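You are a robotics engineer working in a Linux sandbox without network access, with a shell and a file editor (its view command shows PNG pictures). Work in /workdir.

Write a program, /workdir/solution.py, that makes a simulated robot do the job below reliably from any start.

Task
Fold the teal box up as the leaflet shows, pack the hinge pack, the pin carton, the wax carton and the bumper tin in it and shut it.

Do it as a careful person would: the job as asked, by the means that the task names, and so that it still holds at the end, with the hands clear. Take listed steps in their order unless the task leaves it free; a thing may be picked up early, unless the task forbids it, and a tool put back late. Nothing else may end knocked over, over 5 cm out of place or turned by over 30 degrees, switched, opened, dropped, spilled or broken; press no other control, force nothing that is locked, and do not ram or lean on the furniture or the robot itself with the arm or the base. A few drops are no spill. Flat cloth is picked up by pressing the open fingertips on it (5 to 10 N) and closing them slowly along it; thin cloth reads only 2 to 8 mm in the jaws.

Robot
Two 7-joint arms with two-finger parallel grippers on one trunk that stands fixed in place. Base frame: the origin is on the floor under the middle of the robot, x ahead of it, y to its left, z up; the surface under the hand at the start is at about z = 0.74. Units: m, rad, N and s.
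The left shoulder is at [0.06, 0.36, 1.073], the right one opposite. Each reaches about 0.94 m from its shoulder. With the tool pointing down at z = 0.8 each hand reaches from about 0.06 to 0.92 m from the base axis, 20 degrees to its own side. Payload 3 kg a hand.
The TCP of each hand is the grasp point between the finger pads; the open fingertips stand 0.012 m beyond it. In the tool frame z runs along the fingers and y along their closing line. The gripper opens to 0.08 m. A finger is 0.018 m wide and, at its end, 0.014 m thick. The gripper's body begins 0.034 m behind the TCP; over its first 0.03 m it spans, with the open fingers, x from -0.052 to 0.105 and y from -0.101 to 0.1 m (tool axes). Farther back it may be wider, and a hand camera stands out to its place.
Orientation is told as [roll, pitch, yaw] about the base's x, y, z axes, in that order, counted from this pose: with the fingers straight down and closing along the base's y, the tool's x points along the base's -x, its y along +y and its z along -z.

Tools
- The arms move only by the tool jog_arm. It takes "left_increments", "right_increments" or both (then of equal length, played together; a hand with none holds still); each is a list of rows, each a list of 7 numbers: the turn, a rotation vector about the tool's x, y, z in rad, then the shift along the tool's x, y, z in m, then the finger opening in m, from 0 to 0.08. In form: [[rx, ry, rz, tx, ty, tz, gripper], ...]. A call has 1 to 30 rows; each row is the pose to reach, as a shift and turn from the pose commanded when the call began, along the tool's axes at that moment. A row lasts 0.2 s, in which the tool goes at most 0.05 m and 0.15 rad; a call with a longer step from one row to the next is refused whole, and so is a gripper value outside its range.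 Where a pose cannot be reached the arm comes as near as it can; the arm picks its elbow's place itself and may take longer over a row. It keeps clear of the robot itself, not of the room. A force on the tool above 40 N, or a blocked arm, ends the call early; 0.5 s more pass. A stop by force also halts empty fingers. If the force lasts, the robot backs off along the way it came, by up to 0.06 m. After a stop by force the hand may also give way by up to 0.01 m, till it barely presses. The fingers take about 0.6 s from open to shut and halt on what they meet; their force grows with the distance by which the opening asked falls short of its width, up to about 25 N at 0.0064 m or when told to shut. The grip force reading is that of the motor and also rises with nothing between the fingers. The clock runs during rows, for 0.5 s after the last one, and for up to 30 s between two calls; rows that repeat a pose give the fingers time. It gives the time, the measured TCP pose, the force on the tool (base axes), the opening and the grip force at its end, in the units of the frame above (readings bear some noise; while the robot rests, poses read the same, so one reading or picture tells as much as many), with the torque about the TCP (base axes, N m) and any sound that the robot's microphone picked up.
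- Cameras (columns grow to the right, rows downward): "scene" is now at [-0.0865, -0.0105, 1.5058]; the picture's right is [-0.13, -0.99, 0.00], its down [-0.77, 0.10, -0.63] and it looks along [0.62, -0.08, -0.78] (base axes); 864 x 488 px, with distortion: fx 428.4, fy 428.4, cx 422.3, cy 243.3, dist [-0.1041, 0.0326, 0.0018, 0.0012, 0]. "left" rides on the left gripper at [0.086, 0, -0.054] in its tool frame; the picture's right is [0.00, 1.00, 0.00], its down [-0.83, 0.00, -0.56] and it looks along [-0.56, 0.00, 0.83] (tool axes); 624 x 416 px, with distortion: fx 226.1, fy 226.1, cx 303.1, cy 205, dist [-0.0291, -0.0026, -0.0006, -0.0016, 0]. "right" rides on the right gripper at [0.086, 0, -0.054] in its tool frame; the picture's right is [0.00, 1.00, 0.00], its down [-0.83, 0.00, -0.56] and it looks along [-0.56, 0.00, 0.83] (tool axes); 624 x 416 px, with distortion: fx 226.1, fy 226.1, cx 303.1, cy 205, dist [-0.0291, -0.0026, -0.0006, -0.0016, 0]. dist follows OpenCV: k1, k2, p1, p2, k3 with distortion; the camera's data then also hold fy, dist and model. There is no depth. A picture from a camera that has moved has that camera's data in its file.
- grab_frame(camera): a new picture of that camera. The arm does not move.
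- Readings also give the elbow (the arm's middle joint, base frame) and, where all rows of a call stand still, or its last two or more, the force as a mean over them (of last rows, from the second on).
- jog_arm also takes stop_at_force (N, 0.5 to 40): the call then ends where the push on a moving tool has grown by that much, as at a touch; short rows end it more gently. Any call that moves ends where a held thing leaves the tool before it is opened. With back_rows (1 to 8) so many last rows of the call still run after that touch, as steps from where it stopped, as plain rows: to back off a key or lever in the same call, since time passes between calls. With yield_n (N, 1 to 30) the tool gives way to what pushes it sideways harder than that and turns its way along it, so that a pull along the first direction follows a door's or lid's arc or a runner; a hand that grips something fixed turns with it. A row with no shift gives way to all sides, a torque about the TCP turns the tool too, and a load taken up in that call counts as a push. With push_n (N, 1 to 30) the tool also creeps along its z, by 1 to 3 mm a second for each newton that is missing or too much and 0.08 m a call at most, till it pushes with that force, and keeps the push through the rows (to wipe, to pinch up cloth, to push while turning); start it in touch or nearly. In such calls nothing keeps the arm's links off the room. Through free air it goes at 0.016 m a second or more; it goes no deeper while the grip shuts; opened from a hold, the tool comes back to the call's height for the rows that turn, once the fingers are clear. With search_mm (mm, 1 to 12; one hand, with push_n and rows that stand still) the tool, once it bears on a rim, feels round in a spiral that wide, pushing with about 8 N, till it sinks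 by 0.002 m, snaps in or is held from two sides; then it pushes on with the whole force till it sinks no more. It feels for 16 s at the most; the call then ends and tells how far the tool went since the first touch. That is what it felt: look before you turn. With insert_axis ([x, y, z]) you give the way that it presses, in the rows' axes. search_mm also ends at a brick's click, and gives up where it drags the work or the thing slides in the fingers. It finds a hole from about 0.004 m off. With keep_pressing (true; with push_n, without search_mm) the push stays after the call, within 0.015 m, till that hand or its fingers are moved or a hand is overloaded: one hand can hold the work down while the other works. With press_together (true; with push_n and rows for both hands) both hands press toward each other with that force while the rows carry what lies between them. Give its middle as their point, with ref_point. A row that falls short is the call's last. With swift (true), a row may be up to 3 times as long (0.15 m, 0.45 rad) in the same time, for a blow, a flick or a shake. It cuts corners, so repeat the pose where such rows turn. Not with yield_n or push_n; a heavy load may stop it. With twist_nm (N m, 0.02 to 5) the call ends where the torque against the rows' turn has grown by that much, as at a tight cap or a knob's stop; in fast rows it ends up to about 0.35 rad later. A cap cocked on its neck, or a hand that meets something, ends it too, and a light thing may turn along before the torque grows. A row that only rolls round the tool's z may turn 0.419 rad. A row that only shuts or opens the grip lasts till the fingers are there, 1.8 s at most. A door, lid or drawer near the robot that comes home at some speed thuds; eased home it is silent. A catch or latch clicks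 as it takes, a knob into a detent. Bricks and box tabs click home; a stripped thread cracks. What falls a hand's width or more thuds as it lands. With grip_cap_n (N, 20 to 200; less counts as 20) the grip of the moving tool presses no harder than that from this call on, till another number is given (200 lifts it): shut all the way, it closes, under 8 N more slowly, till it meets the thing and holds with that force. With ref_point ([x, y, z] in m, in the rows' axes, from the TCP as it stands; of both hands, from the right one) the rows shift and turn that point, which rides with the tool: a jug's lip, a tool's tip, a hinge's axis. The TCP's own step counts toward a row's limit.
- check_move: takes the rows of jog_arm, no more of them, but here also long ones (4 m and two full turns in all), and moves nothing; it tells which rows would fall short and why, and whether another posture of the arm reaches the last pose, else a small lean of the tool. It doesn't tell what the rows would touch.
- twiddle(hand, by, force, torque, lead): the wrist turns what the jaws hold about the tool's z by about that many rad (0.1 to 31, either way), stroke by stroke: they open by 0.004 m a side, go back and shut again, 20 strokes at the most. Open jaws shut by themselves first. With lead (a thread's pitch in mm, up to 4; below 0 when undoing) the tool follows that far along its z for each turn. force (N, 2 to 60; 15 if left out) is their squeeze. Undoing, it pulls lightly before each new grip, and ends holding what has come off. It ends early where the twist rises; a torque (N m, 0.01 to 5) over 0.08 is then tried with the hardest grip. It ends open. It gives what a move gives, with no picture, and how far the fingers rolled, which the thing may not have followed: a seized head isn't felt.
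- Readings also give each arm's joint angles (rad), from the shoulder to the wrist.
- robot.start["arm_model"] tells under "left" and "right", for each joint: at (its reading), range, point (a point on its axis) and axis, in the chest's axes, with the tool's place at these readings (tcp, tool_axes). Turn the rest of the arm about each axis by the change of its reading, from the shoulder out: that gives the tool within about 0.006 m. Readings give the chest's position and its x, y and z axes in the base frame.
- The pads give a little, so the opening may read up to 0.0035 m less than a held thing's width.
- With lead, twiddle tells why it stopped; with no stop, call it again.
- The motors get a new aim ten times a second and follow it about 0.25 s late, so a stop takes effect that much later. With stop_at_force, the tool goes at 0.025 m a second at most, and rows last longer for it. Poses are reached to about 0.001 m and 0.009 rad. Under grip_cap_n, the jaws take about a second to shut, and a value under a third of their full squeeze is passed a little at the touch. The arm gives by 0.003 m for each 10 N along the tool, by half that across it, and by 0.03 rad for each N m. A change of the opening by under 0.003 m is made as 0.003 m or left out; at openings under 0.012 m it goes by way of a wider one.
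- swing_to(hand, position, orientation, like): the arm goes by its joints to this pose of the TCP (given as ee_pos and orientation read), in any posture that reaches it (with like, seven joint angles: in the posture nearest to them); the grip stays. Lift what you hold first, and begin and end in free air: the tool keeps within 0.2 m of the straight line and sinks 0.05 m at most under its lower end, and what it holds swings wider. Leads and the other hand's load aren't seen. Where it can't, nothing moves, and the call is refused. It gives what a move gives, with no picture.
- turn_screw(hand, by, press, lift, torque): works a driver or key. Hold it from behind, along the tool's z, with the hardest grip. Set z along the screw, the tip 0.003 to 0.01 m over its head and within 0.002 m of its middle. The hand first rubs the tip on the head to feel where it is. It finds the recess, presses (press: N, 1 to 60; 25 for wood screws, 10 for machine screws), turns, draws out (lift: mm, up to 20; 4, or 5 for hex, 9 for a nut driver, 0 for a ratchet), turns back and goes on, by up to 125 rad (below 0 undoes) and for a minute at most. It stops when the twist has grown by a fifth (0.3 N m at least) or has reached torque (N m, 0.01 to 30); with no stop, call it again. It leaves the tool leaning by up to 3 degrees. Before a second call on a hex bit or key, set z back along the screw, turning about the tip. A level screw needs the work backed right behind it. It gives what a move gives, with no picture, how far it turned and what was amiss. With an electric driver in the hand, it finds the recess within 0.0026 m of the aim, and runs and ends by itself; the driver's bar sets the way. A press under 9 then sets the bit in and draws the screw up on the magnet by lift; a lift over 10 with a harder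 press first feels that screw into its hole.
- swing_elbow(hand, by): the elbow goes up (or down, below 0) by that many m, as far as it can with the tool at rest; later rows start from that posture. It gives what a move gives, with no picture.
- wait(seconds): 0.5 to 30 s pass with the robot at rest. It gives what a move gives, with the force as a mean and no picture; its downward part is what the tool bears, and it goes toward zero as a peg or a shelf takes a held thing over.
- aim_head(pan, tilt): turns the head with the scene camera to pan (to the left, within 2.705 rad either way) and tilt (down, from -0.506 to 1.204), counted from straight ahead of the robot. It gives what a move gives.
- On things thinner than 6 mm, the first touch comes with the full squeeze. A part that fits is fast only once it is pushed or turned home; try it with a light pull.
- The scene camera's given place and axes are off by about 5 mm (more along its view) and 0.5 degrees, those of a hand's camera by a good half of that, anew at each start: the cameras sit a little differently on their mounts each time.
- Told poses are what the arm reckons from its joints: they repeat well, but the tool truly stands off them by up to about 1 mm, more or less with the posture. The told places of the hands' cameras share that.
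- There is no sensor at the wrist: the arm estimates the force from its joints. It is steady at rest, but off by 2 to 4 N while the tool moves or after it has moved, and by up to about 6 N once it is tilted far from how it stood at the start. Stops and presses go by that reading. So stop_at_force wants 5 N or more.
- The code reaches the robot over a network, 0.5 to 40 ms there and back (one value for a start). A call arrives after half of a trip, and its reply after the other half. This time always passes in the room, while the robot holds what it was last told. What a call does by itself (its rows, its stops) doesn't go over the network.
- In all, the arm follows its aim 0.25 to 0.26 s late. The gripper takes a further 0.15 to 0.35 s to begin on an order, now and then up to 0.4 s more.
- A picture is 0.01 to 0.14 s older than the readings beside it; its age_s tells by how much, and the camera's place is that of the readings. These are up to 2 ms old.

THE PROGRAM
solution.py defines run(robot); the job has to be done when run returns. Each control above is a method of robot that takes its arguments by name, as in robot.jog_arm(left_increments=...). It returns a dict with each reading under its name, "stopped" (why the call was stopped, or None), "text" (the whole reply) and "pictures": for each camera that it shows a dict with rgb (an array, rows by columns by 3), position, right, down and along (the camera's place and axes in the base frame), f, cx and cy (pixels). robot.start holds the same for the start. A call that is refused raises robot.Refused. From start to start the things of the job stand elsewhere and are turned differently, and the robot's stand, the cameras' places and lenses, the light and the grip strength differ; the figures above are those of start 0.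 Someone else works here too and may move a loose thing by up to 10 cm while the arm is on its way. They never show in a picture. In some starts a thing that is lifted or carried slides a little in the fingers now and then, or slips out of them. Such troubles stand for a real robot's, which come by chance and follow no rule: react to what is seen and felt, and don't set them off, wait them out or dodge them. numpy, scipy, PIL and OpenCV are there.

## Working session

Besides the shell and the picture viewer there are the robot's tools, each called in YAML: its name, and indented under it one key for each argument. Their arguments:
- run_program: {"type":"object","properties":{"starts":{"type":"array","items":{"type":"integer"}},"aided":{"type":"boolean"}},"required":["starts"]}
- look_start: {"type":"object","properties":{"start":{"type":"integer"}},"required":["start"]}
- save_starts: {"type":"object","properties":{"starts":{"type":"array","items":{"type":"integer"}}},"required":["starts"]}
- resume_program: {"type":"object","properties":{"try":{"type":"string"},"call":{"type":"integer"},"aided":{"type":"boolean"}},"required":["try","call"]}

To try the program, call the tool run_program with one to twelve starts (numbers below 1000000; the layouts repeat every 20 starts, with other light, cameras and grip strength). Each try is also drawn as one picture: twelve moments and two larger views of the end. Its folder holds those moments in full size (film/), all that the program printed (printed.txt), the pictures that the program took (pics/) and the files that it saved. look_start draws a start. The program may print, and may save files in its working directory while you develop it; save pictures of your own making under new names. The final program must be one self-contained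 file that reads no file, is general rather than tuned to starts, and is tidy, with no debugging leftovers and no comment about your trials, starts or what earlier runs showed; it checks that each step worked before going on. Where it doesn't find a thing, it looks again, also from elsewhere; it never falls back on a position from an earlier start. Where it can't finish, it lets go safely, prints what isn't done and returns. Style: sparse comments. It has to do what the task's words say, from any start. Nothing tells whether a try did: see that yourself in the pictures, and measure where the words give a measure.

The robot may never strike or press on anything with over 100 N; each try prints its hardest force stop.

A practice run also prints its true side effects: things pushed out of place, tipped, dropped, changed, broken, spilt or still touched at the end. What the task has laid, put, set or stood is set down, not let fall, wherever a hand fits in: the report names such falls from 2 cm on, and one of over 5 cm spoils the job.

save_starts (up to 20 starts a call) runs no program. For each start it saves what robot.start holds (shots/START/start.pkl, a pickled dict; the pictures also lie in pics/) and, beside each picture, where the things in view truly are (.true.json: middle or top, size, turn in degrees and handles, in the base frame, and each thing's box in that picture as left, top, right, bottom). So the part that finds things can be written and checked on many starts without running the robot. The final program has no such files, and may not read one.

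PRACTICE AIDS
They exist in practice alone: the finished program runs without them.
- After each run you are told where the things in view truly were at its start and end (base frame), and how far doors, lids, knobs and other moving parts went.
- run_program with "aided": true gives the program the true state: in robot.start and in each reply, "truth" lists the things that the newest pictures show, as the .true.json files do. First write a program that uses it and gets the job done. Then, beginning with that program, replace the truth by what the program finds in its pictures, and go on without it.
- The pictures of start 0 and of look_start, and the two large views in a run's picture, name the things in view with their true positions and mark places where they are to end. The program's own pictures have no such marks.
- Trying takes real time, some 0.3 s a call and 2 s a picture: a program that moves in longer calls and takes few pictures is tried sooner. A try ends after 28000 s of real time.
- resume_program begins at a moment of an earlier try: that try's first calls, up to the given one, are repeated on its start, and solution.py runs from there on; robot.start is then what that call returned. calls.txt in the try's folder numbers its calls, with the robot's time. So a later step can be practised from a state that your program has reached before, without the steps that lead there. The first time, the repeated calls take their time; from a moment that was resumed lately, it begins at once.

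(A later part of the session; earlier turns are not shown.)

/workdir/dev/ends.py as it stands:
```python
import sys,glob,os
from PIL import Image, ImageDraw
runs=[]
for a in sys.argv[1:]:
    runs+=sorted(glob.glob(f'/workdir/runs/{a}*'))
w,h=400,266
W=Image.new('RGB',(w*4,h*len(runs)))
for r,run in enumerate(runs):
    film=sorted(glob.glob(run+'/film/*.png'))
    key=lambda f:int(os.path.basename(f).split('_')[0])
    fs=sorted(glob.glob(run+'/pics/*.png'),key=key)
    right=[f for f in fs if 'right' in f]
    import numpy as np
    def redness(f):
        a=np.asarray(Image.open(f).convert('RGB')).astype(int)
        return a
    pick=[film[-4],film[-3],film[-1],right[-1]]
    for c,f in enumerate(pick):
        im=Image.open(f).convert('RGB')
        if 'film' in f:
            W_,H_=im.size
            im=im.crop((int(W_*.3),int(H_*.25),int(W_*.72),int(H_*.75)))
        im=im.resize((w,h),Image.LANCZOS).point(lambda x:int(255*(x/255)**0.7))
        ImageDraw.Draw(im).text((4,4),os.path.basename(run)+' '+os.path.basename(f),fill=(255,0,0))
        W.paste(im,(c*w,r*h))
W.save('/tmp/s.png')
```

View /tmp/s.png

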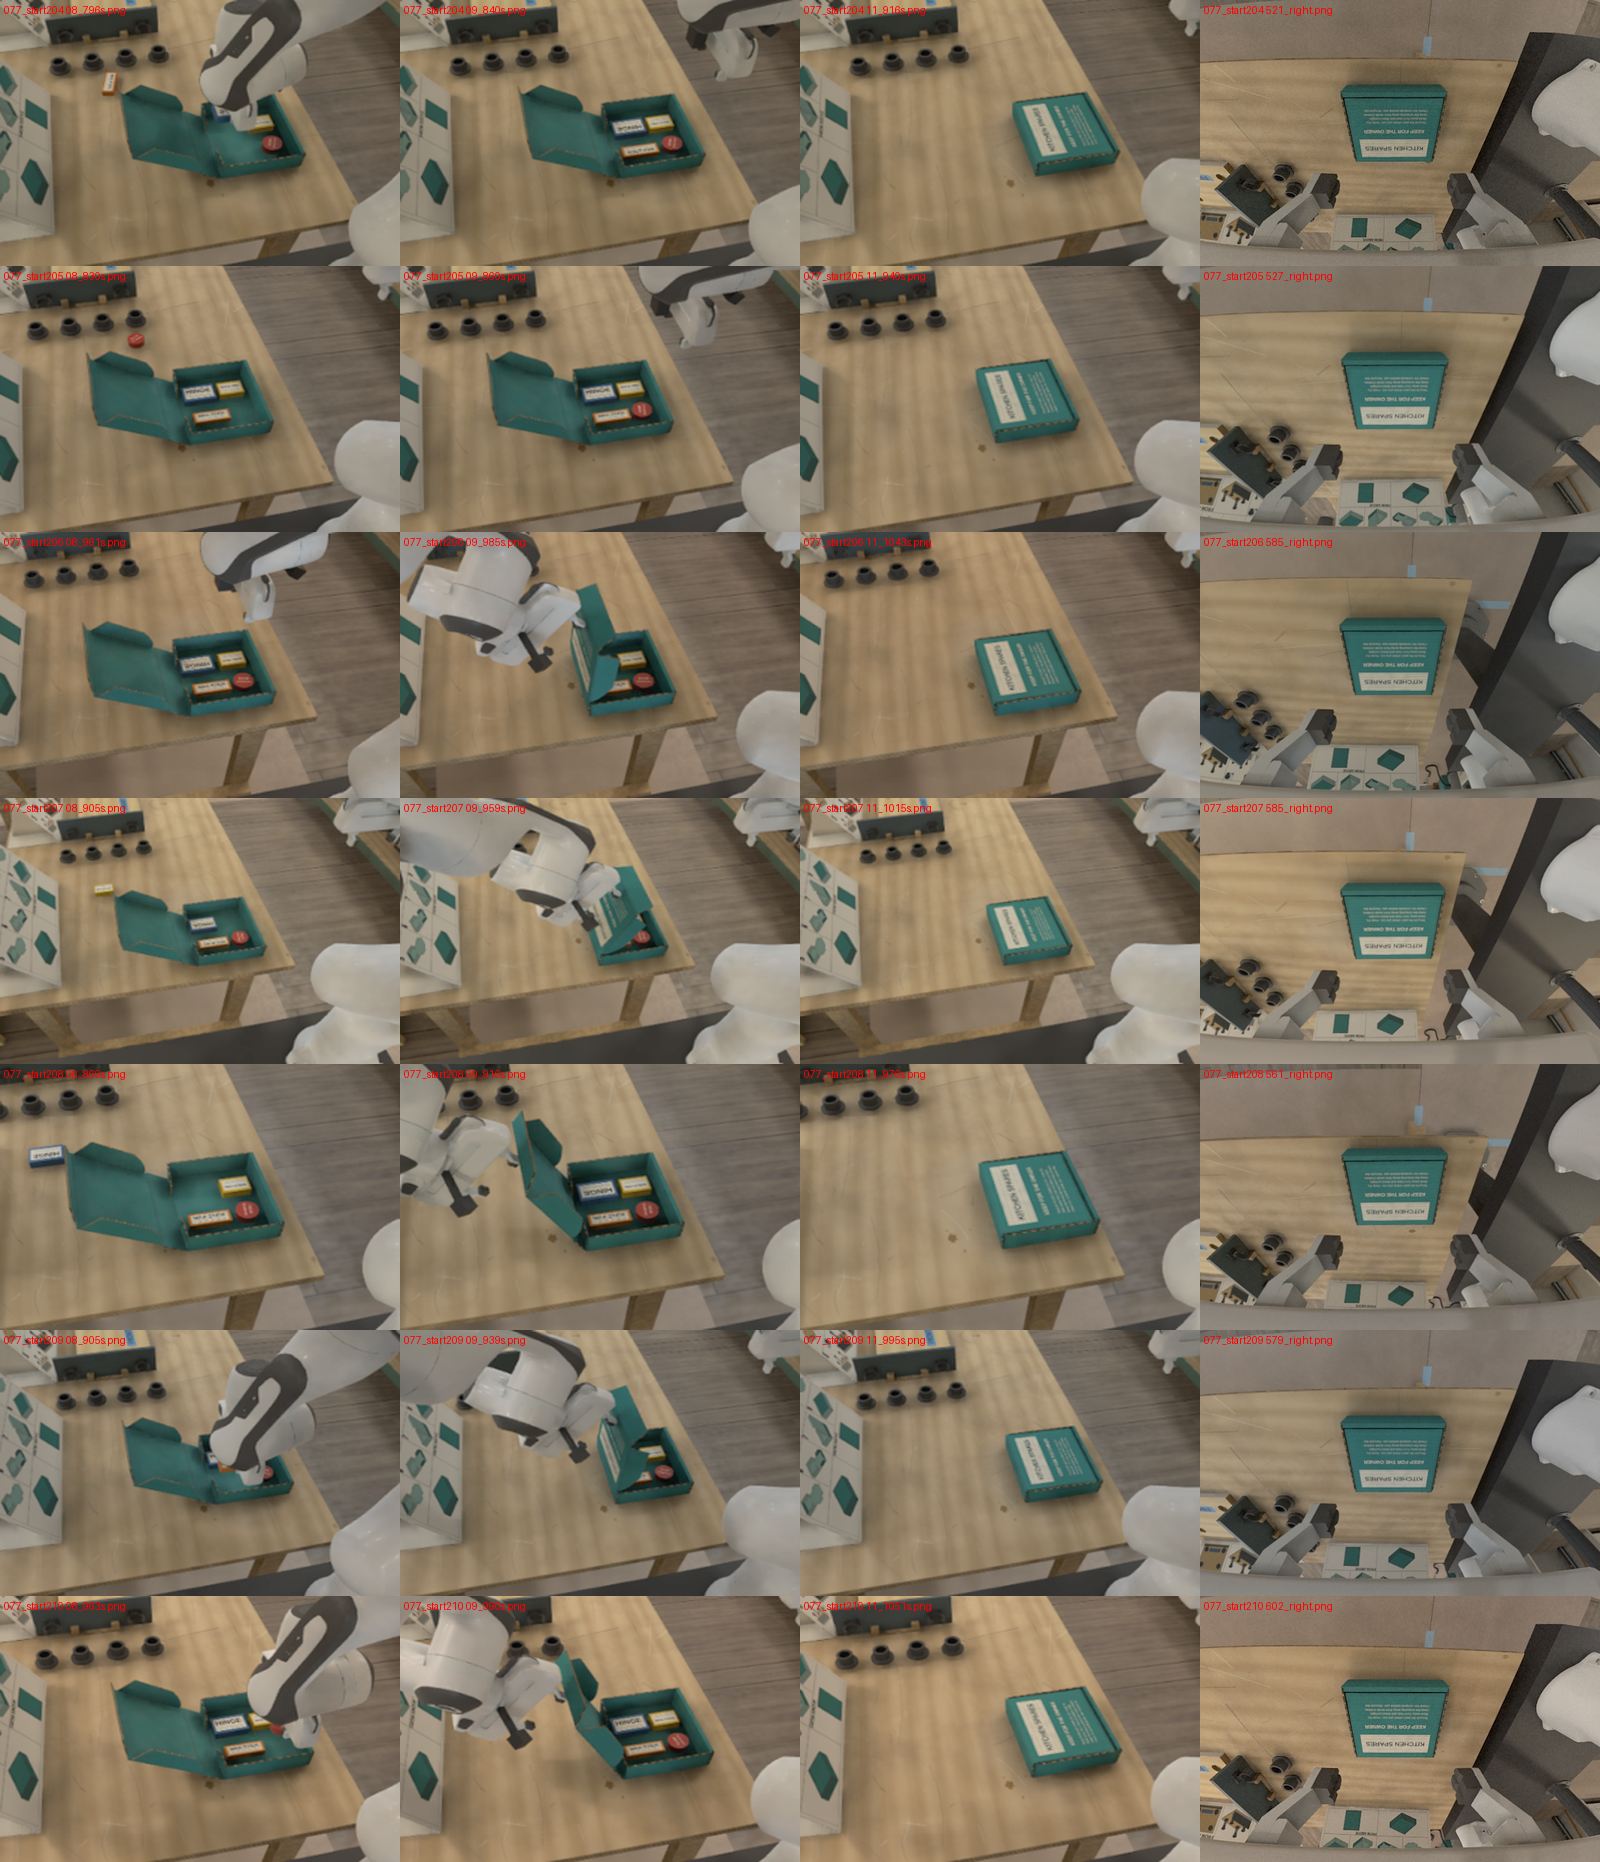

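run_program:
  starts: [211,212,213,214,215,216,217]

```text
start 211: the program ran to its end; ended at 955 s after 492 calls; force stops 0; side effects: none; picture: runs/078_start211/film.png
truly, at the start (base frame, m): teal box middle [0.433, -0.162, 0.742], turned -25.0 degrees; hinge pack middle [0.705, 0.048, 0.752], turned 168.0 degrees; teal box inside top [0.434, -0.16, 0.743], turned -25.0 degrees; pin carton middle [0.675, -0.157, 0.75], turned -92.0 degrees; wax carton middle [0.749, -0.045, 0.749], turned 155.0 degrees; bumper tin middle [0.686, 0.143, 0.75], turned 92.0 degrees; teal box lid flap middle [0.568, 0.127, 0.741], turned to 0.0 degrees (shut 90.0, open 0.0); leaflet middle [0.545, 0.342, 0.873], turned -5.0 degrees; teal box lid middle [0.525, 0.035, 0.742], turned to -0.0 degrees (shut 90.0, open 0.0); teal box right lid wing middle [0.627, -0.009, 0.741], turned to -0.0 degrees (shut 90.0, open 0.0); teal box right front ear middle [0.495, -0.315, 0.741], turned to 0.0 degrees (shut 90.0, open 0.0); teal box left lid wing middle [0.426, 0.085, 0.742], turned to 0.0 degrees (shut 90.0, open 0.0); teal box right side middle [0.543, -0.213, 0.742], turned to -0.0 degrees (shut 90.0, open 0.0); teal box back wall middle [0.48, -0.061, 0.742], turned to 0.0 degrees (shut 90.0, open 0.0); leg socket middle [0.845, 0.142, 0.76], turned 0.0 degrees; teal box right back ear middle [0.589, -0.113, 0.742], turned to 0.0 degrees (shut 90.0, open 0.0)
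truly, at the end (base frame, m): teal box inside top [0.46, -0.225, 0.743], turned 0.0 degrees; bumper tin middle [0.426, -0.268, 0.753], turned 92.0 degrees; leaflet middle [0.545, 0.342, 0.873], turned -5.0 degrees; teal box wall top middle [0.46, -0.31, 0.791], turned to 83.4 degrees (shut 90.0, open 0.0); teal box front wall middle [0.46, -0.313, 0.766], turned to 89.4 degrees (shut 90.0, open 0.0); teal box inner wall middle [0.46, -0.306, 0.767], turned to 95.7 degrees (shut 90.0, open 0.0); teal box lid flap middle [0.46, -0.302, 0.767], turned to 85.9 degrees (shut 90.0, open 0.0); teal box lid middle [0.46, -0.219, 0.789], turned to 93.8 degrees (shut 90.0, open 0.0); teal box left lid wing middle [0.368, -0.222, 0.769], turned to 90.5 degrees (shut 90.0, open 0.0); teal box left side middle [0.363, -0.226, 0.766], turned to 89.5 degrees (shut 90.0, open 0.0)
truly, parts that move: teal box lid flap turns from 90 (shut) to 0 (open) degrees: 0 at the start, 0 to 106.8 on the way, 85.9 at the end; teal box lid turns from 90 (shut) to 0 (open) degrees: -0 at the start, -1.6 to 93.8 on the way, 93.8 at the end; teal box right lid wing turns from 90 (shut) to 0 (open) degrees: -0 at the start, -0.5 to 148.7 on the way, 88.2 at the end; teal box right front ear turns from 90 (shut) to 0 (open) degrees: 0 at the start, -2.1 to 134.8 on the way, 89.6 at the end; teal box left lid wing turns from 90 (shut) to 0 (open) degrees: 0 at the start, 0 to 153 on the way, 90.5 at the end; teal box right side turns from 90 (shut) to 0 (open) degrees: -0 at the start, -0 to 135.9 on the way, 89.5 at the end; teal box back wall turns from 90 (shut) to 0 (open) degrees: 0 at the start, -3.3 to 90.5 on the way, 87.5 at the end; teal box right back ear turns from 90 (shut) to 0 (open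) degrees: 0 at the start, -2.2 to 148.8 on the way, 89.6 at the end
The box is folded, packed and shut.

start 212: the program ran to its end; ended at 889 s after 466 calls; force stops 0; side effects: none; picture: runs/078_start212/film.png
truly, at the start (base frame, m): teal box middle [0.426, -0.221, 0.741], turned 2.0 degrees; hinge pack middle [0.696, -0.067, 0.75], turned -72.0 degrees; teal box inside top [0.426, -0.219, 0.743], turned 2.0 degrees; pin carton middle [0.709, -0.189, 0.75], turned -78.0 degrees; wax carton middle [0.613, 0.015, 0.749], turned -2.0 degrees; bumper tin middle [0.713, 0.059, 0.75], turned 119.0 degrees; leaflet middle [0.518, 0.238, 0.873], turned -4.0 degrees; teal box right lid wing middle [0.531, 0.003, 0.741], turned to 0.0 degrees (shut 90.0, open 0.0); teal box lid flap middle [0.417, 0.098, 0.741], turned to 0.0 degrees (shut 90.0, open 0.0); teal box lid middle [0.42, -0.004, 0.741], turned to 0.0 degrees (shut 90.0, open 0.0); teal box right front ear middle [0.551, -0.33, 0.741], turned to -0.0 degrees (shut 90.0, open 0.0); teal box front wall middle [0.43, -0.332, 0.741], turned to -0.0 degrees (shut 90.0, open 0.0); teal box wall top middle [0.431, -0.36, 0.741], turned to -0.0 degrees (shut 90.0, open 0.0); teal box inner wall middle [0.431, -0.387, 0.741], turned to -0.0 degrees (shut 90.0, open 0.0); teal box right side middle [0.548, -0.217, 0.741], turned to 0.0 degrees (shut 90.0, open 0.0); teal box right back ear middle [0.544, -0.106, 0.741], turned to 0.0 degrees (shut 90.0, open 0.0)
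truly, at the end (base frame, m): teal box middle [0.457, -0.286, 0.741], turned 0.0 degrees; hinge pack middle [0.49, -0.247, 0.753], turned -89.0 degrees; teal box inside top [0.457, -0.285, 0.743], turned 0.0 degrees; pin carton middle [0.494, -0.322, 0.753], turned -90.0 degrees; wax carton middle [0.419, -0.259, 0.752], turned -89.0 degrees; bumper tin middle [0.424, -0.329, 0.753], turned 89.0 degrees; leaflet middle [0.518, 0.238, 0.873], turned -4.0 degrees; teal box wall top middle [0.457, -0.37, 0.791], turned to 83.2 degrees (shut 90.0, open 0.0); teal box front wall middle [0.458, -0.373, 0.766], turned to 89.5 degrees (shut 90.0, open 0.0); teal box left front ear middle [0.39, -0.37, 0.766], turned to 89.6 degrees (shut 90.0, open 0.0); teal box inner wall middle [0.457, -0.366, 0.767], turned to 95.9 degrees (shut 90.0, open 0.0); teal box lid flap middle [0.457, -0.361, 0.767], turned to 86.0 degrees (shut 90.0, open 0.0); teal box right front ear middle [0.525, -0.369, 0.766], turned to 89.6 degrees (shut 90.0, open 0.0); teal box lid middle [0.457, -0.279, 0.789], turned to 93.7 degrees (shut 90.0, open 0.0); teal box left lid wing middle [0.364, -0.283, 0.77], turned to 88.4 degrees (shut 90.0, open 0.0); teal box left side middle [0.36, -0.287, 0.766], turned to 89.4 degrees (shut 90.0, open 0.0)
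truly, parts that move: teal box right lid wing turns from 90 (shut) to 0 (open) degrees: 0 at the start, -0.2 to 152.8 on the way, 90.7 at the end; teal box lid flap turns from 90 (shut) to 0 (open) degrees: 0 at the start, 0 to 109.3 on the way, 86 at the end; teal box lid turns from 90 (shut) to 0 (open) degrees: 0 at the start, -1.5 to 93.7 on the way, 93.7 at the end; teal box right front ear turns from 90 (shut) to 0 (open) degrees: -0 at the start, -1.8 to 135 on the way, 89.6 at the end; teal box front wall turns from 90 (shut) to 0 (open) degrees: -0 at the start, -9.2 to 91.3 on the way, 89.5 at the end; teal box wall top turns from 90 (shut) to 0 (open) degrees: -0 at the start, -11.7 to 98.1 on the way, 83.2 at the end; teal box inner wall turns from 90 (shut) to 0 (open) degrees: -0 at the start, -12 to 108.7 on the way, 95.9 at the end; teal box right side turns from 90 (shut) to 0 (open) degrees: 0 at the start, -0.4 to 135.7 on the way, 89.4 at the end
The box is folded, packed and shut.

start 213: the program ran to its end; ended at 945 s after 494 calls; force stops 0; side effects: none; picture: runs/078_start213/film.png
truly, at the start (base frame, m): teal box middle [0.367, -0.207, 0.741], turned -4.0 degrees; hinge pack middle [0.644, -0.137, 0.75], turned -20.0 degrees; teal box inside top [0.368, -0.205, 0.743], turned -4.0 degrees; pin carton middle [0.598, -0.003, 0.75], turned -110.0 degrees; wax carton middle [0.708, 0.025, 0.749], turned -142.0 degrees; bumper tin middle [0.682, 0.11, 0.75], turned 156.0 degrees; leaflet middle [0.471, 0.261, 0.873], turned -1.0 degrees; teal box right front ear middle [0.481, -0.327, 0.741], turned to -0.0 degrees (shut 90.0, open 0.0); teal box right side middle [0.488, -0.215, 0.741], turned to 0.0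 degrees (shut 90.0, open 0.0); teal box front wall middle [0.36, -0.318, 0.741], turned to -0.0 degrees (shut 90.0, open 0.0); teal box wall top middle [0.358, -0.346, 0.741], turned to -0.0 degrees (shut 90.0, open 0.0); teal box inner wall middle [0.356, -0.373, 0.741], turned to -0.0 degrees (shut 90.0, open 0.0); teal box right back ear middle [0.496, -0.104, 0.741], turned to 0.0 degrees (shut 90.0, open 0.0); teal box lid flap middle [0.389, 0.111, 0.741], turned to 0.0 degrees (shut 90.0, open 0.0); teal box right lid wing middle [0.493, 0.006, 0.741], turned to 0.0 degrees (shut 90.0, open 0.0); teal box back wall middle [0.375, -0.096, 0.741], turned to -0.0 degrees (shut 90.0, open 0.0)
truly, at the end (base frame, m): teal box middle [0.454, -0.278, 0.741], turned 1.0 degrees; hinge pack middle [0.488, -0.233, 0.753], turned 91.0 degrees; teal box inside top [0.454, -0.276, 0.743], turned 1.0 degrees; pin carton middle [0.492, -0.312, 0.753], turned -89.0 degrees; wax carton middle [0.416, -0.255, 0.752], turned -88.0 degrees; bumper tin middle [0.421, -0.32, 0.753], turned 157.0 degrees; leaflet middle [0.471, 0.261, 0.873], turned -1.0 degrees; teal box wall top middle [0.456, -0.362, 0.791], turned to 82.8 degrees (shut 90.0, open 0.0); teal box front wall middle [0.456, -0.365, 0.766], turned to 89.5 degrees (shut 90.0, open 0.0); teal box left front ear middle [0.388, -0.363, 0.766], turned to 89.6 degrees (shut 90.0, open 0.0); teal box inner wall middle [0.455, -0.358, 0.767], turned to 96.3 degrees (shut 90.0, open 0.0); teal box lid flap middle [0.455, -0.353, 0.767], turned to 86.0 degrees (shut 90.0, open 0.0); teal box right front ear middle [0.523, -0.36, 0.766], turned to 89.6 degrees (shut 90.0, open 0.0); teal box lid middle [0.454, -0.271,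 0.789], turned to 93.7 degrees (shut 90.0, open 0.0); teal box left lid wing middle [0.362, -0.275, 0.77], turned to 89.0 degrees (shut 90.0, open 0.0); teal box left side middle [0.357, -0.28, 0.766], turned to 89.4 degrees (shut 90.0, open 0.0)
truly, parts that move: teal box right front ear turns from 90 (shut) to 0 (open) degrees: -0 at the start, -1.1 to 135.2 on the way, 89.6 at the end; teal box right side turns from 90 (shut) to 0 (open) degrees: 0 at the start, 0 to 135.2 on the way, 89.4 at the end; teal box front wall turns from 90 (shut) to 0 (open) degrees: -0 at the start, -9.3 to 91 on the way, 89.5 at the end; teal box wall top turns from 90 (shut) to 0 (open) degrees: -0 at the start, -11.9 to 98.4 on the way, 82.8 at the end; teal box inner wall turns from 90 (shut) to 0 (open) degrees: -0 at the start, -12.2 to 108.6 on the way, 96.3 at the end; teal box right back ear turns from 90 (shut) to 0 (open) degrees: 0 at the start, -1.1 to 148.9 on the way, 89.4 at the end; teal box lid flap turns from 90 (shut) to 0 (open) degrees: 0 at the start, 0 to 107.5 on the way, 86 at the end; teal box right lid wing turns from 90 (shut) to 0 (open) degrees: 0 at the start, -0.3 to 153.1 on the way, 90.3 at the end
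The box is folded, packed and shut.

start 214: the program ran to its end; ended at 875 s after 448 calls; force stops 0; side effects: none; picture: runs/078_start214/film.png
truly, at the start (base frame, m): teal box middle [0.476, -0.145, 0.741], turned -10.0 degrees; hinge pack middle [0.761, -0.089, 0.75], turned 29.0 degrees; teal box inside top [0.476, -0.143, 0.743], turned -10.0 degrees; pin carton middle [0.697, 0.023, 0.75], turned 66.0 degrees; wax carton middle [0.759, 0.115, 0.749], turned 177.0 degrees; bumper tin middle [0.791, -0.002, 0.75], turned -93.0 degrees; teal box right front ear middle [0.577, -0.276, 0.741], turned to -0.0 degrees (shut 90.0, open 0.0); teal box right side middle [0.596, -0.165, 0.741], turned to 0.0 degrees (shut 90.0, open 0.0); leaflet middle [0.585, 0.354, 0.873], turned 0.0 degrees; teal box front wall middle [0.457, -0.254, 0.741], turned to -0.0 degrees (shut 90.0, open 0.0); teal box lid flap middle [0.529, 0.17, 0.741], turned to 0.0 degrees (shut 90.0, open 0.0); teal box wall top middle [0.453, -0.282, 0.741], turned to -0.0 degrees (shut 90.0, open 0.0); teal box inner wall middle [0.448, -0.309, 0.741], turned to -0.0 degrees (shut 90.0, open 0.0); teal box right lid wing middle [0.622, 0.054, 0.741], turned to 0.0 degrees (shut 90.0, open 0.0); teal box lid middle [0.512, 0.07, 0.741], turned to 0.0 degrees (shut 90.0, open 0.0); teal box right back ear middle [0.614, -0.056, 0.741], turned to 0.0 degrees (shut 90.0, open 0.0)
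truly, at the end (base frame, m): teal box middle [0.457, -0.224, 0.741], turned 0.0 degrees; hinge pack middle [0.49, -0.178, 0.753], turned 91.0 degrees; teal box inside top [0.457, -0.222, 0.743], turned 0.0 degrees; wax carton middle [0.418, -0.193, 0.752], turned -90.0 degrees; bumper tin middle [0.422, -0.266, 0.753], turned -93.0 degrees; leaflet middle [0.585, 0.354, 0.873], turned 0.0 degrees; teal box wall top middle [0.457, -0.308, 0.791], turned to 85.0 degrees (shut 90.0, open 0.0); teal box front wall middle [0.457, -0.311, 0.766], turned to 89.4 degrees (shut 90.0, open 0.0); teal box inner wall middle [0.457, -0.304, 0.767], turned to 94.1 degrees (shut 90.0, open 0.0); teal box lid flap middle [0.457, -0.299, 0.767], turned to 86.2 degrees (shut 90.0, open 0.0); teal box lid middle [0.457, -0.217, 0.789], turned to 93.5 degrees (shut 90.0, open 0.0); teal box left lid wing middle [0.364, -0.22, 0.77], turned to 89.6 degrees (shut 90.0, open 0.0); teal box left side middle [0.36, -0.225, 0.766], turned to 89.4 degrees (shut 90.0, open 0.0)
truly, parts that move: teal box right front ear turns from 90 (shut) to 0 (open) degrees: -0 at the start, -1.8 to 135.1 on the way, 89.6 at the end; teal box right side turns from 90 (shut) to 0 (open) degrees: 0 at the start, 0 to 135.8 on the way, 89.4 at the end; teal box front wall turns from 90 (shut) to 0 (open) degrees: -0 at the start, -9.1 to 91.4 on the way, 89.4 at the end; teal box lid flap turns from 90 (shut) to 0 (open) degrees: 0 at the start, 0 to 109.1 on the way, 86.2 at the end; teal box wall top turns from 90 (shut) to 0 (open) degrees: -0 at the start, -11.6 to 98.3 on the way, 85 at the end; teal box inner wall turns from 90 (shut) to 0 (open) degrees: -0 at the start, -11.9 to 108.7 on the way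, 94.1 at the end; teal box right lid wing turns from 90 (shut) to 0 (open) degrees: 0 at the start, -0.3 to 147.8 on the way, 87.8 at the end; teal box lid turns from 90 (shut) to 0 (open) degrees: 0 at the start, -1.6 to 93.5 on the way, 93.5 at the end
The box is folded, packed and shut.

start 215: the program ran to its end; ended at 1140 s after 633 calls; force stops 0; side effects: none; picture: runs/078_start215/film.png
truly, at the start (base frame, m): teal box middle [0.45, -0.235, 0.741], turned -25.0 degrees; hinge pack middle [0.747, -0.236, 0.75], turned 163.0 degrees; teal box inside top [0.45, -0.233, 0.743], turned -25.0 degrees; pin carton middle [0.626, -0.297, 0.75], turned 97.0 degrees; wax carton middle [0.75, -0.068, 0.749], turned 27.0 degrees; bumper tin middle [0.651, -0.136, 0.752], turned 127.0 degrees; leaflet middle [0.511, 0.208, 0.873], turned 1.0 degrees; teal box inner wall middle [0.378, -0.385, 0.741], turned to -0.0 degrees (shut 90.0, open 0.0); teal box right front ear middle [0.511, -0.388, 0.741], turned to -0.0 degrees (shut 90.0, open 0.0); teal box wall top middle [0.39, -0.36, 0.741], turned to -0.0 degrees (shut 90.0, open 0.0); teal box front wall middle [0.402, -0.335, 0.741], turned to -0.0 degrees (shut 90.0, open 0.0); teal box left lid wing middle [0.444, 0.012, 0.741], turned to 0.0 degrees (shut 90.0, open 0.0); teal box left back ear middle [0.388, -0.083, 0.741], turned to 0.0 degrees (shut 90.0, open 0.0); teal box right side middle [0.559, -0.287, 0.741], turned to 0.0 degrees (shut 90.0, open 0.0); teal box lid middle [0.543, -0.038, 0.741], turned to 0.0 degrees (shut 90.0, open 0.0); teal box lid flap middle [0.587, 0.053, 0.741], turned to -0.0 degrees (shut 90.0, open 0.0)
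truly, at the end (base frame, m): teal box inside top [0.457, -0.331, 0.743], turned 1.0 degrees; wax carton middle [0.419, -0.304, 0.752], turned 90.0 degrees; teal box wall top middle [0.458, -0.416, 0.791], turned to 83.2 degrees (shut 90.0, open 0.0); leaflet middle [0.511, 0.208, 0.873], turned 1.0 degrees; teal box front wall middle [0.458, -0.42, 0.766], turned to 89.4 degrees (shut 90.0, open 0.0); teal box inner wall middle [0.458, -0.413, 0.767], turned to 95.9 degrees (shut 90.0, open 0.0); teal box lid flap middle [0.458, -0.408, 0.767], turned to 86.0 degrees (shut 90.0, open 0.0); teal box lid middle [0.457, -0.326, 0.789], turned to 93.7 degrees (shut 90.0, open 0.0); teal box left lid wing middle [0.365, -0.329, 0.77], turned to 90.6 degrees (shut 90.0, open 0.0); teal box left side middle [0.36, -0.334, 0.766], turned to 89.4 degrees (shut 90.0, open 0.0); teal box right side middle [0.554, -0.332, 0.766], turned to 89.4 degrees (shut 90.0, open 0.0); shop rag middle [0.526, 0.602, 0.883], its own corners [[0.629, 0.535, 0.883], [0.623, 0.673, 0.883], [0.427, 0.665, 0.883], [0.433, 0.528, 0.885]], 100% lying open; teal box left back ear middle [0.387, -0.25, 0.766], turned to 89.6 degrees (shut 90.0, open 0.0); teal box back wall middle [0.456, -0.245, 0.766], turned to 87.5 degrees (shut 90.0, open 0.0); teal box right back ear middle [0.525, -0.249, 0.766], turned to 89.5 degrees (shut 90.0, open 0.0)
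truly, parts that move: teal box inner wall turns from 90 (shut) to 0 (open) degrees: -0 at the start, -11.9 to 109.1 on the way, 95.9 at the end; teal box right front ear turns from 90 (shut) to 0 (open) degrees: -0 at the start, -1.4 to 135.4 on the way, 89.6 at the end; teal box wall top turns from 90 (shut) to 0 (open) degrees: -0 at the start, -11.6 to 98.3 on the way, 83.2 at the end; teal box front wall turns from 90 (shut) to 0 (open) degrees: -0 at the start, -9.1 to 91.4 on the way, 89.4 at the end; teal box left lid wing turns from 90 (shut) to 0 (open) degrees: 0 at the start, 0 to 153.1 on the way, 90.6 at the end; teal box left back ear turns from 90 (shut) to 0 (open) degrees: 0 at the start, -3.5 to 147.9 on the way, 89.6 at the end; teal box right side turns from 90 (shut) to 0 (open) degrees: 0 at the start, 0 to 135 on the way, 89.4 at the end; teal box lid turns from 90 (shut) to 0 (open) degrees: 0 at the start, -1.6 to 93.7 on the way, 93.7 at the end
Clearing the table: stopped in row 2 (right hand): the held thing left the tool; the commanded pose is now the measured one
Trouble in the step "fold the wings and the flap": stopped in row 7 (right hand): the held thing left the tool; the commanded pose is now the measured one
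Trouble in the step "pack the things": stopped in row 4 (right hand): the held thing left the tool; the commanded pose is now the measured one
Trouble in the step "pack the things": stopped in row 5 (right hand): the held thing left the tool; the commanded pose is now the measured one
Trouble in the step "pack the things": the wax carton lies otherwise than planned for
The box is folded, packed and shut.

start 216: the program ran to its end; ended at 971 s after 527 calls; force stops 0; side effects: none; picture: runs/078_start216/film.png
truly, at the start (base frame, m): teal box middle [0.456, -0.173, 0.741], turned 21.0 degrees; hinge pack middle [0.651, -0.007, 0.75], turned -172.0 degrees; teal box inside top [0.456, -0.171, 0.743], turned 21.0 degrees; pin carton middle [0.673, -0.088, 0.75], turned 176.0 degrees; wax carton middle [0.758, 0.076, 0.749], turned -149.0 degrees; bumper tin middle [0.639, 0.167, 0.75], turned -67.0 degrees; leaflet middle [0.523, 0.349, 0.873], turned 0.0 degrees; teal box inner wall middle [0.517, -0.328, 0.741], turned to -0.0 degrees (shut 90.0, open 0.0); teal box right lid wing middle [0.479, 0.073, 0.741], turned to 0.0 degrees (shut 90.0, open 0.0); teal box wall top middle [0.507, -0.302, 0.741], turned to -0.0 degrees (shut 90.0, open 0.0); teal box front wall middle [0.497, -0.276, 0.741], turned to -0.0 degrees (shut 90.0, open 0.0); teal box right front ear middle [0.61, -0.233, 0.741], turned to -0.0 degrees (shut 90.0, open 0.0); teal box right back ear middle [0.528, -0.025, 0.741], turned to 0.0 degrees (shut 90.0, open 0.0); teal box left front ear middle [0.385, -0.321, 0.741], turned to -0.0 degrees (shut 90.0, open 0.0); leg socket middle [0.845, 0.142, 0.76], turned 0.0 degrees; teal box right side middle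 [0.569, -0.128, 0.741], turned to 0.0 degrees (shut 90.0, open 0.0)
truly, at the end (base frame, m): teal box inside top [0.458, -0.226, 0.743], turned 1.0 degrees; wax carton middle [0.42, -0.198, 0.752], turned -89.0 degrees; leaflet middle [0.523, 0.349, 0.873], turned 0.0 degrees; teal box wall top middle [0.459, -0.311, 0.791], turned to 84.2 degrees (shut 90.0, open 0.0); teal box front wall middle [0.459, -0.314, 0.766], turned to 89.4 degrees (shut 90.0, open 0.0); teal box inner wall middle [0.459, -0.307, 0.767], turned to 94.9 degrees (shut 90.0, open 0.0); teal box lid flap middle [0.459, -0.303, 0.767], turned to 86.1 degrees (shut 90.0, open 0.0); teal box lid middle [0.458, -0.22, 0.789], turned to 93.7 degrees (shut 90.0, open 0.0); teal box left lid wing middle [0.367, -0.224, 0.77], turned to 91.0 degrees (shut 90.0, open 0.0); teal box left side middle [0.361, -0.228, 0.766], turned to 89.4 degrees (shut 90.0, open 0.0)
truly, parts that move: teal box inner wall turns from 90 (shut) to 0 (open) degrees: -0 at the start, -12.1 to 109 on the way, 94.9 at the end; teal box right lid wing turns from 90 (shut) to 0 (open) degrees: 0 at the start, -0.3 to 147.4 on the way, 87.6 at the end; teal box wall top turns from 90 (shut) to 0 (open) degrees: -0 at the start, -11.7 to 98.3 on the way, 84.2 at the end; teal box front wall turns from 90 (shut) to 0 (open) degrees: -0 at the start, -9.2 to 91.1 on the way, 89.4 at the end; teal box right front ear turns from 90 (shut) to 0 (open) degrees: -0 at the start, -1.6 to 135.1 on the way, 89.6 at the end; teal box right back ear turns from 90 (shut) to 0 (open) degrees: 0 at the start, -1.7 to 148.7 on the way, 89.5 at the end; teal box left front ear turns from 90 (shut) to 0 (open) degrees: -0 at the start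, -2.1 to 135.5 on the way, 89.6 at the end; teal box right side turns from 90 (shut) to 0 (open) degrees: 0 at the start, 0 to 135.6 on the way, 89.4 at the end
Trouble in the step "pack the things": stopped in row 1 (right hand): the held thing left the tool; the commanded pose is now the measured one
The box is folded, packed and shut.

start 217: the program ran to its end; ended at 995 s after 530 calls; force stops 0; side effects: none; picture: runs/078_start217/film.png
truly, at the start (base frame, m): teal box middle [0.543, -0.227, 0.741], turned 7.0 degrees; hinge pack middle [0.707, -0.181, 0.752], turned -69.0 degrees; teal box inside top [0.543, -0.226, 0.743], turned 7.0 degrees; pin carton middle [0.75, 0.038, 0.75], turned 40.0 degrees; wax carton middle [0.75, -0.058, 0.749], turned -147.0 degrees; bumper tin middle [0.63, 0.087, 0.752], turned 137.0 degrees; teal box front wall middle [0.557, -0.338, 0.742], turned to -0.0 degrees (shut 90.0, open 0.0); teal box left front ear middle [0.437, -0.354, 0.742], turned to -0.0 degrees (shut 90.0, open 0.0); leaflet middle [0.503, 0.255, 0.873], turned -1.0 degrees; teal box wall top middle [0.561, -0.365, 0.742], turned to -0.0 degrees (shut 90.0, open 0.0); teal box inner wall middle [0.564, -0.393, 0.742], turned to -0.0 degrees (shut 90.0, open 0.0); teal box left side middle [0.423, -0.243, 0.741], turned to 0.0 degrees (shut 90.0, open 0.0); teal box right front ear middle [0.677, -0.323, 0.741], turned to 0.0 degrees (shut 90.0, open 0.0); teal box lid flap middle [0.502, 0.089, 0.741], turned to 0.0 degrees (shut 90.0, open 0.0); teal box right side middle [0.663, -0.212, 0.741], turned to -0.0 degrees (shut 90.0, open 0.0); teal box right lid wing middle [0.625, 0.005, 0.741], turned to -0.0 degrees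 (shut 90.0, open 0.0)
truly, at the end (base frame, m): hinge pack middle [0.489, -0.247, 0.753], turned -89.0 degrees; teal box inside top [0.455, -0.283, 0.743], turned 1.0 degrees; pin carton middle [0.491, -0.319, 0.753], turned 91.0 degrees; leaflet middle [0.503, 0.255, 0.873], turned -1.0 degrees; teal box wall top middle [0.456, -0.368, 0.791], turned to 82.4 degrees (shut 90.0, open 0.0); teal box front wall middle [0.456, -0.371, 0.766], turned to 89.5 degrees (shut 90.0, open 0.0); teal box inner wall middle [0.456, -0.364, 0.767], turned to 96.6 degrees (shut 90.0, open 0.0); teal box lid flap middle [0.456, -0.359, 0.766], turned to 85.8 degrees (shut 90.0, open 0.0); teal box lid middle [0.455, -0.277, 0.788], turned to 94.0 degrees (shut 90.0, open 0.0); teal box left lid wing middle [0.363, -0.281, 0.769], turned to 89.9 degrees (shut 90.0, open 0.0); teal box left side middle [0.359, -0.285, 0.766], turned to 89.5 degrees (shut 90.0, open 0.0); teal box right lid wing middle [0.548, -0.279, 0.769], turned to 87.8 degrees (shut 90.0, open 0.0); teal box right side middle [0.552, -0.283, 0.766], turned to 89.5 degrees (shut 90.0, open 0.0); shop rag middle [0.526, 0.652, 0.883], its own corners [[0.629, 0.585, 0.883], [0.623, 0.723, 0.883], [0.427, 0.715, 0.883], [0.433, 0.578, 0.885]], 100% lying open
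truly, parts that move: teal box front wall turns from 90 (shut) to 0 (open) degrees: -0 at the start, -9.1 to 91.5 on the way, 89.5 at the end; teal box left front ear turns from 90 (shut) to 0 (open) degrees: -0 at the start, -4.6 to 135.6 on the way, 89.6 at the end; teal box wall top turns from 90 (shut) to 0 (open) degrees: -0 at the start, -11.6 to 97.7 on the way, 82.4 at the end; teal box inner wall turns from 90 (shut) to 0 (open) degrees: -0 at the start, -11.9 to 109.5 on the way, 96.6 at the end; teal box left side turns from 90 (shut) to 0 (open) degrees: 0 at the start, -0.2 to 137.7 on the way, 89.5 at the end; teal box right front ear turns from 90 (shut) to 0 (open) degrees: 0 at the start, -2.7 to 135.4 on the way, 89.6 at the end; teal box lid flap turns from 90 (shut) to 0 (open) degrees: 0 at the start, 0 to 107.4 on the way, 85.8 at the end; teal box right side turns from 90 (shut) to 0 (open) degrees: -0 at the start, -0 to 136.4 on the way, 89.5 at the end
Trouble in the step "pack the things": stopped in row 11 (right hand): the held thing left the tool; the commanded pose is now the measured one
The box is folded, packed and shut.
```

```bash
cd /workdir; cmp solution.py /tmp/final_a.py && echo same; python dev/ends.py 078
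```

```text
same
```

View /tmp/s.png

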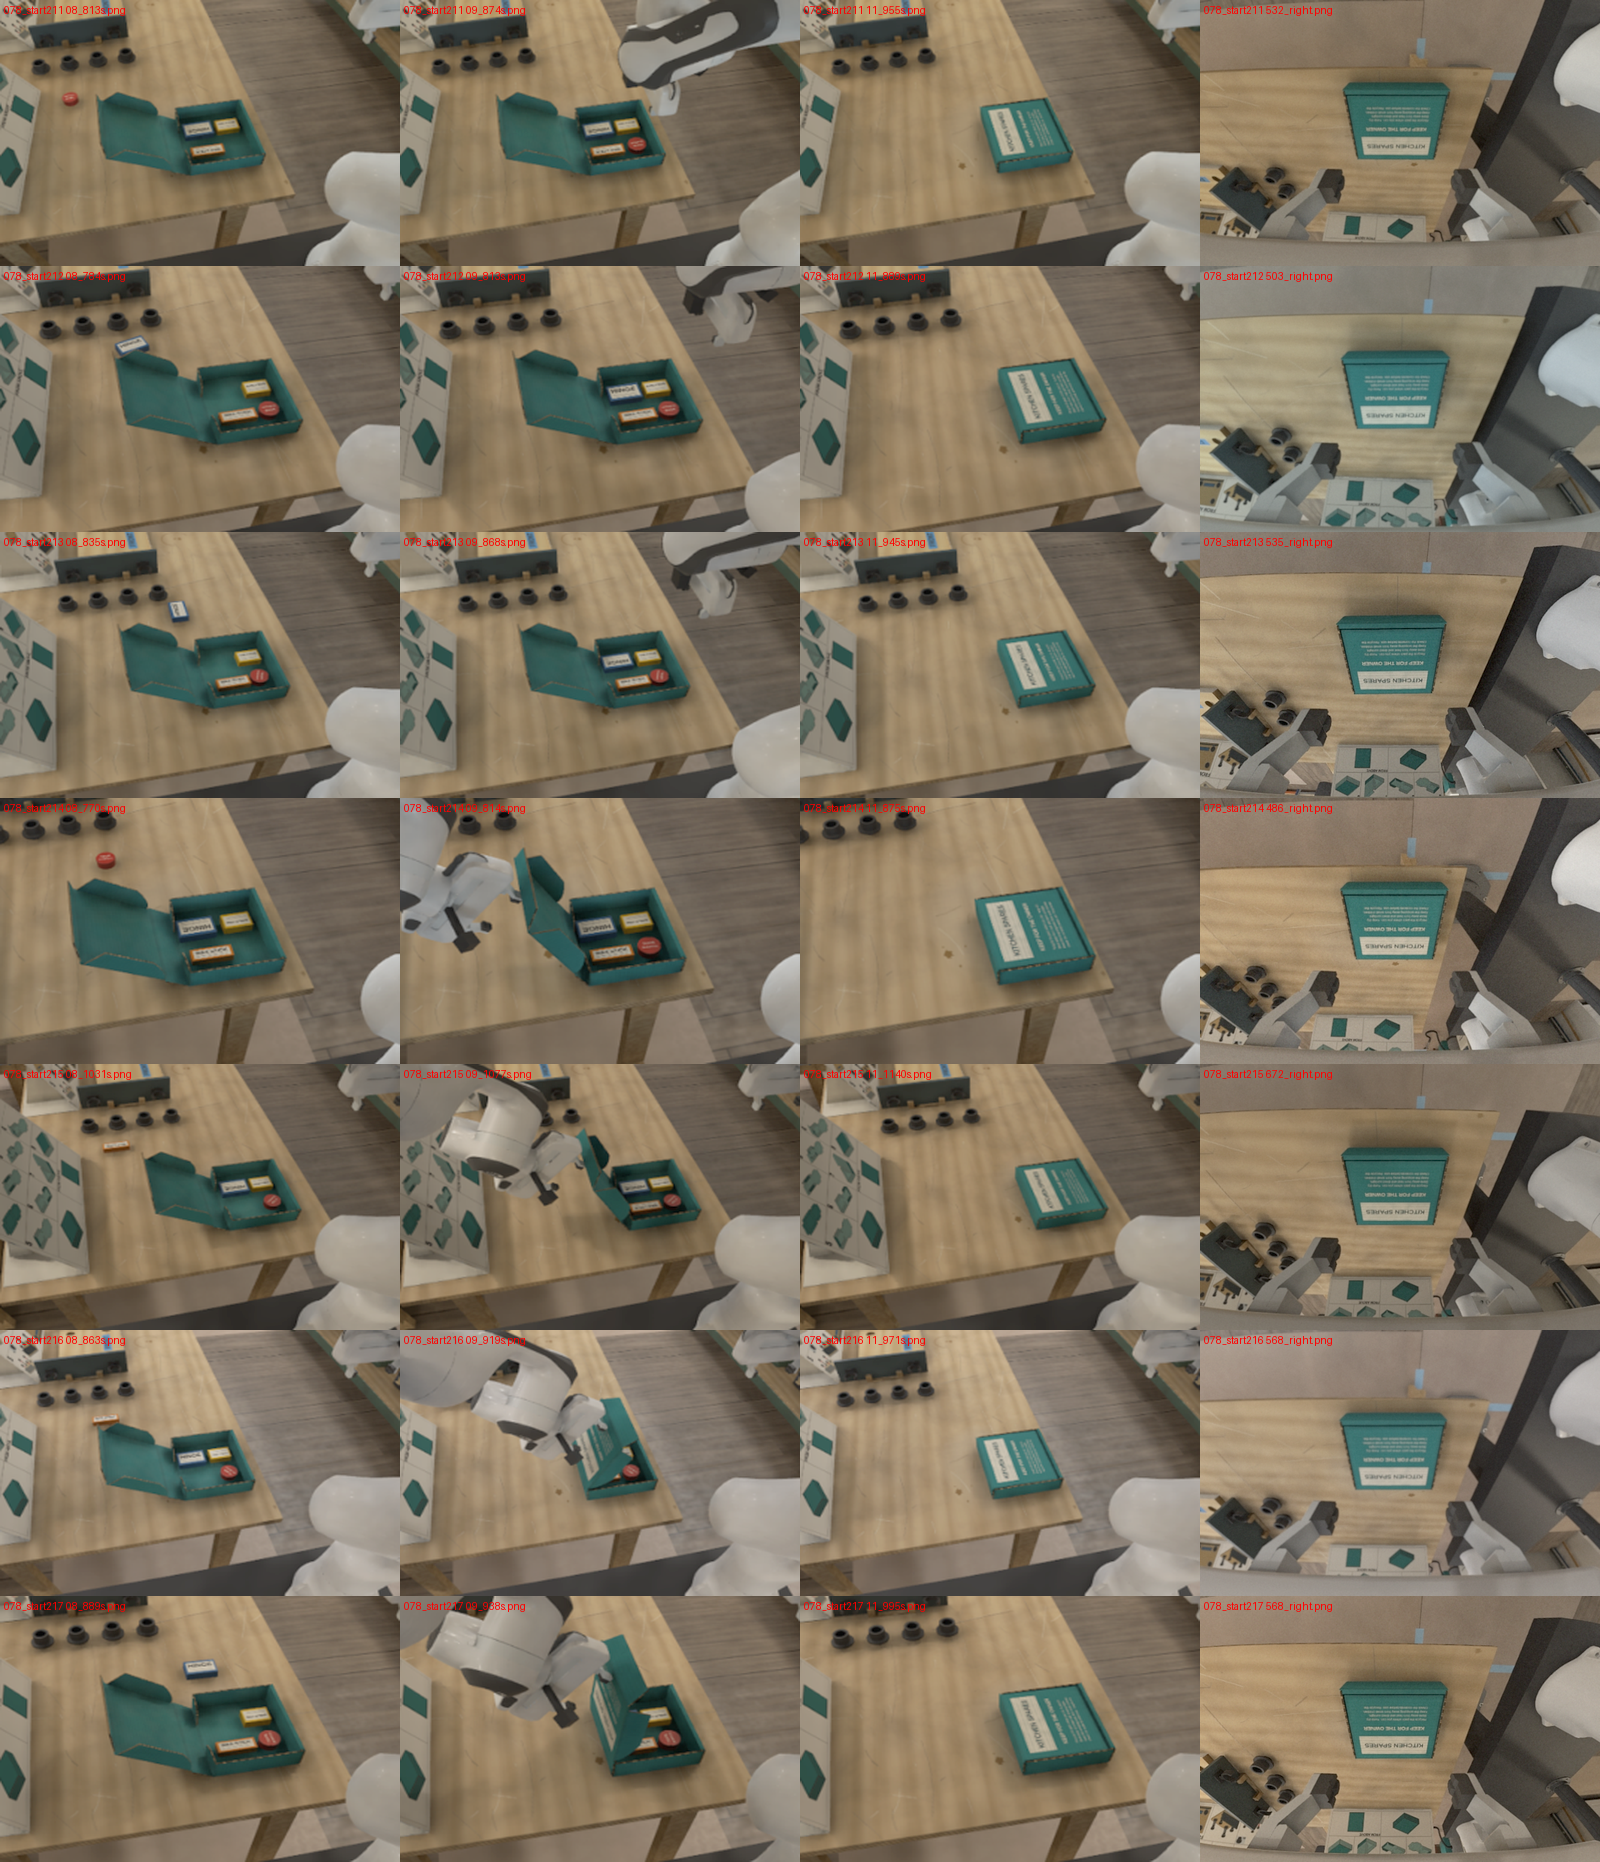

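```bash
cd /workdir; cat > dev/inside.py <<'E'
import sys,glob,os,json
import numpy as np, cv2
from PIL import Image, ImageDraw
runs=[]
for a in sys.argv[1:]:
    runs+=sorted(glob.glob(f'/workdir/runs/{a}*'))
w,h=372,300
cols=5
W=Image.new('RGB',(w*cols,h*((len(runs)+cols-1)//cols)))
key=lambda f:int(os.path.basename(f).split('_')[0])
for r,run in enumerate(runs):
    fs=[f for f in sorted(glob.glob(run+'/pics/*_right.png'),key=key)]
    pick=None
    for f in fs[::-1]:
        a=np.asarray(Image.open(f).convert('RGB')).astype(float)
        c=a[60:330,170:450]
        red=((c[...,0]>1.8*c[...,1])&(c[...,0]>1.8*c[...,2])&(c[...,0]>60)).sum()
        if red>60: pick=f;break
    im=Image.open(pick).convert('RGB').crop((130,60,490,350)).rotate(180).resize((w,h),Image.LANCZOS).point(lambda x:int(255*(x/255)**0.7))
    ImageDraw.Draw(im).text((4,4),os.path.basename(run)+' '+os.path.basename(pick),fill=(255,0,0))
    W.paste(im,((r%cols)*w,(r//cols)*h))
W.save('/tmp/s.png')
E
python dev/inside.py 076 077 078; grep -n "#" solution.py | head -80; grep -n -i -E "open\(|truth|debug|start [0-9]|trial|pickle|imwrite|\.save\(" solution.py; sed -n 1,30p solution.py; tail -75 solution.py
```

```text
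65:# ---------------------------------------------------------------- the card
177:# ---------------------------------------------------------------- seeing
577:        # The blank is folded with its front strip over the table's edge, the tray where both hands reach it.
596:# ---------------------------------------------------------------- moving
608:# The fingers close along u, and the camera points away from the other hand.
825:# ---------------------------------------------------------------- the job
913:    # ---- looking
941:            # A thing's place is kept unless the view is good enough to better it.
993:    # ---- carrying things
1155:    # ---- folding
1172:            # The fingertips creep over the card, and must not get as far as a slot or crease.
1175:            # Near its shoulder a hand leans, so that the wrist stays bent.
1233:        # The flat blank droops, so only a slide in its own plane can be told.
1437:            # Small strokes let the strip slide down the finger instead of sticking to it.
1447:            # Leaning, the inner finger rises as it closes, which keeps the tabs from jamming on the base.
1561:    # ---- packing and shutting
"""Fold the teal box, pack the four things in it and shut it.

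Box frame: origin under the middle of the base panel, u across, v toward the lid, z up.
Lengths are in metres, angles in degrees.
"""
from contextlib import suppress
from dataclasses import dataclass
from functools import cache
from itertools import product

import cv2
import numpy as np
from scipy.spatial.transform import Rotation as Rot

D = np.pi / 180
TABLE = 0.74
HALF = 0.0015
UP = np.array([0.0, 0.0, 1.0])


class Retry(Exception):
    """A step went wrong, and another attempt may mend it."""


class GiveUp(Exception):
    """The job can't be finished."""


def turn(axis, angle):
    return Rot.from_rotvec(np.asarray(axis, float) * angle * D).as_matrix()
        if self.arms.reply['stopped']:
            raise Retry('the lid is caught')
        loose = {'back': 10, 'lid': 10, 'flap': 10}
        if self.locate(loose=loose, folds=[{'back': back, 'lid': angle - back}], least=0.25) > 0.02:
            raise Retry('the box slides away')

    def tuck_flap(self, flap):
        """The left hand brings the lid down while the right one tucks the flap in behind the front wall."""
        def tuck(angle, bend, gap=0.0):
            along = np.interp(angle, (156, 164, 168, 172), (0.028, 0.026, 0.021, 0.011))
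            return self.poke(on_lid(angle, LID) + along * polar(angle + bend) + (HALF + gap) * polar(angle + bend - 90))

        self.left(self.saddle(156, 0.006, 0.002), step=0.008)
        for top in (115, 120, 125):
            self.left(self.saddle(156), step=0.004)
            position, axes, opening = tuck(156, flap, 0.03)
            self.arms.hover('right', (position + self.box.axes @ (0, -0.08, 0.05), axes, opening), 0)
            self.right((position, axes, None), tuck(156, flap), step=0.02)
            self.right(*[tuck(156, bend) for bend in np.linspace(flap, top, 5)], step=0.004, hold=1)
            path = ((160, top), (164, top), (167, top), (170, top - 5), (172, top - 8))
            together = {'left': [self.saddle(angle) for angle, _ in path], 'right': [tuck(*p) for p in path]}
            free = self.arms.move(together, step=0.002, hold=1, stop_at_force=18)
            self.withdraw('right', (0, -0.01, 0.002), (0, -0.1, 0.06))
            if free and self.left(self.saddle(177), step=0.002, stop_at_force=14):
                break
        self.withdraw('left', (0, 0.005, 0.012), (0, 0.05, 0.1))

    def withdraw(self, hand, little, far):
        position = self.arms.aim[hand][0]
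        self.arms.move({hand: [(position + self.box.axes @ little, None, None)]}, step=0.004)
        self.arms.move({hand: [(position + self.box.axes @ far, None, None)]})

    def shut(self):
        angle = self.lid_angle()
        if angle < 60:
            self.settle_tray()
        if angle < 160:
            flap = min(self.box.fold['flap'], 80)
            self.arms.park('right')
            (self.swing_lid if self.box.fold['lid'] < 20 else self.prop_lid)(angle)
            self.tuck_flap(flap)
            if self.lid_angle() < 160:
                raise Retry('the flap has not gone in')
        self.right(self.at((0, -0.055, 0.1), ACROSS['right'], 0.06))
        self.right(self.at((0, -0.055, WALL), ACROSS['right']), step=0.004, stop_at_force=14)
        self.arms.wait(5)
        self.withdraw('right', (0, 0, 0.012), (0, -0.03, 0.17))
        angle = self.lid_angle()
        self.arms.park('right')
        if angle < 177:
            raise Retry('the lid has not stayed shut')

    def attempt(self, name, step, attempts):
        for _ in range(attempts):
            try:
                step()
                return True
            except (Retry, GiveUp, self.robot.Refused, ValueError, LookupError, cv2.error) as trouble:
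                print(f'Trouble in the step "{name}": {trouble}')
                self.let_go()
                if isinstance(trouble, GiveUp):
                    break
        return False

    def perform(self, steps):
        for index, step in enumerate(steps):
            if not self.attempt(*step):
                print('Not done:', '; '.join(name for name, _, _ in steps[index:]))
                return
        print('The box is folded, packed and shut.')


def run(robot):
    job = Job(robot)
    job.perform(job.steps())
```

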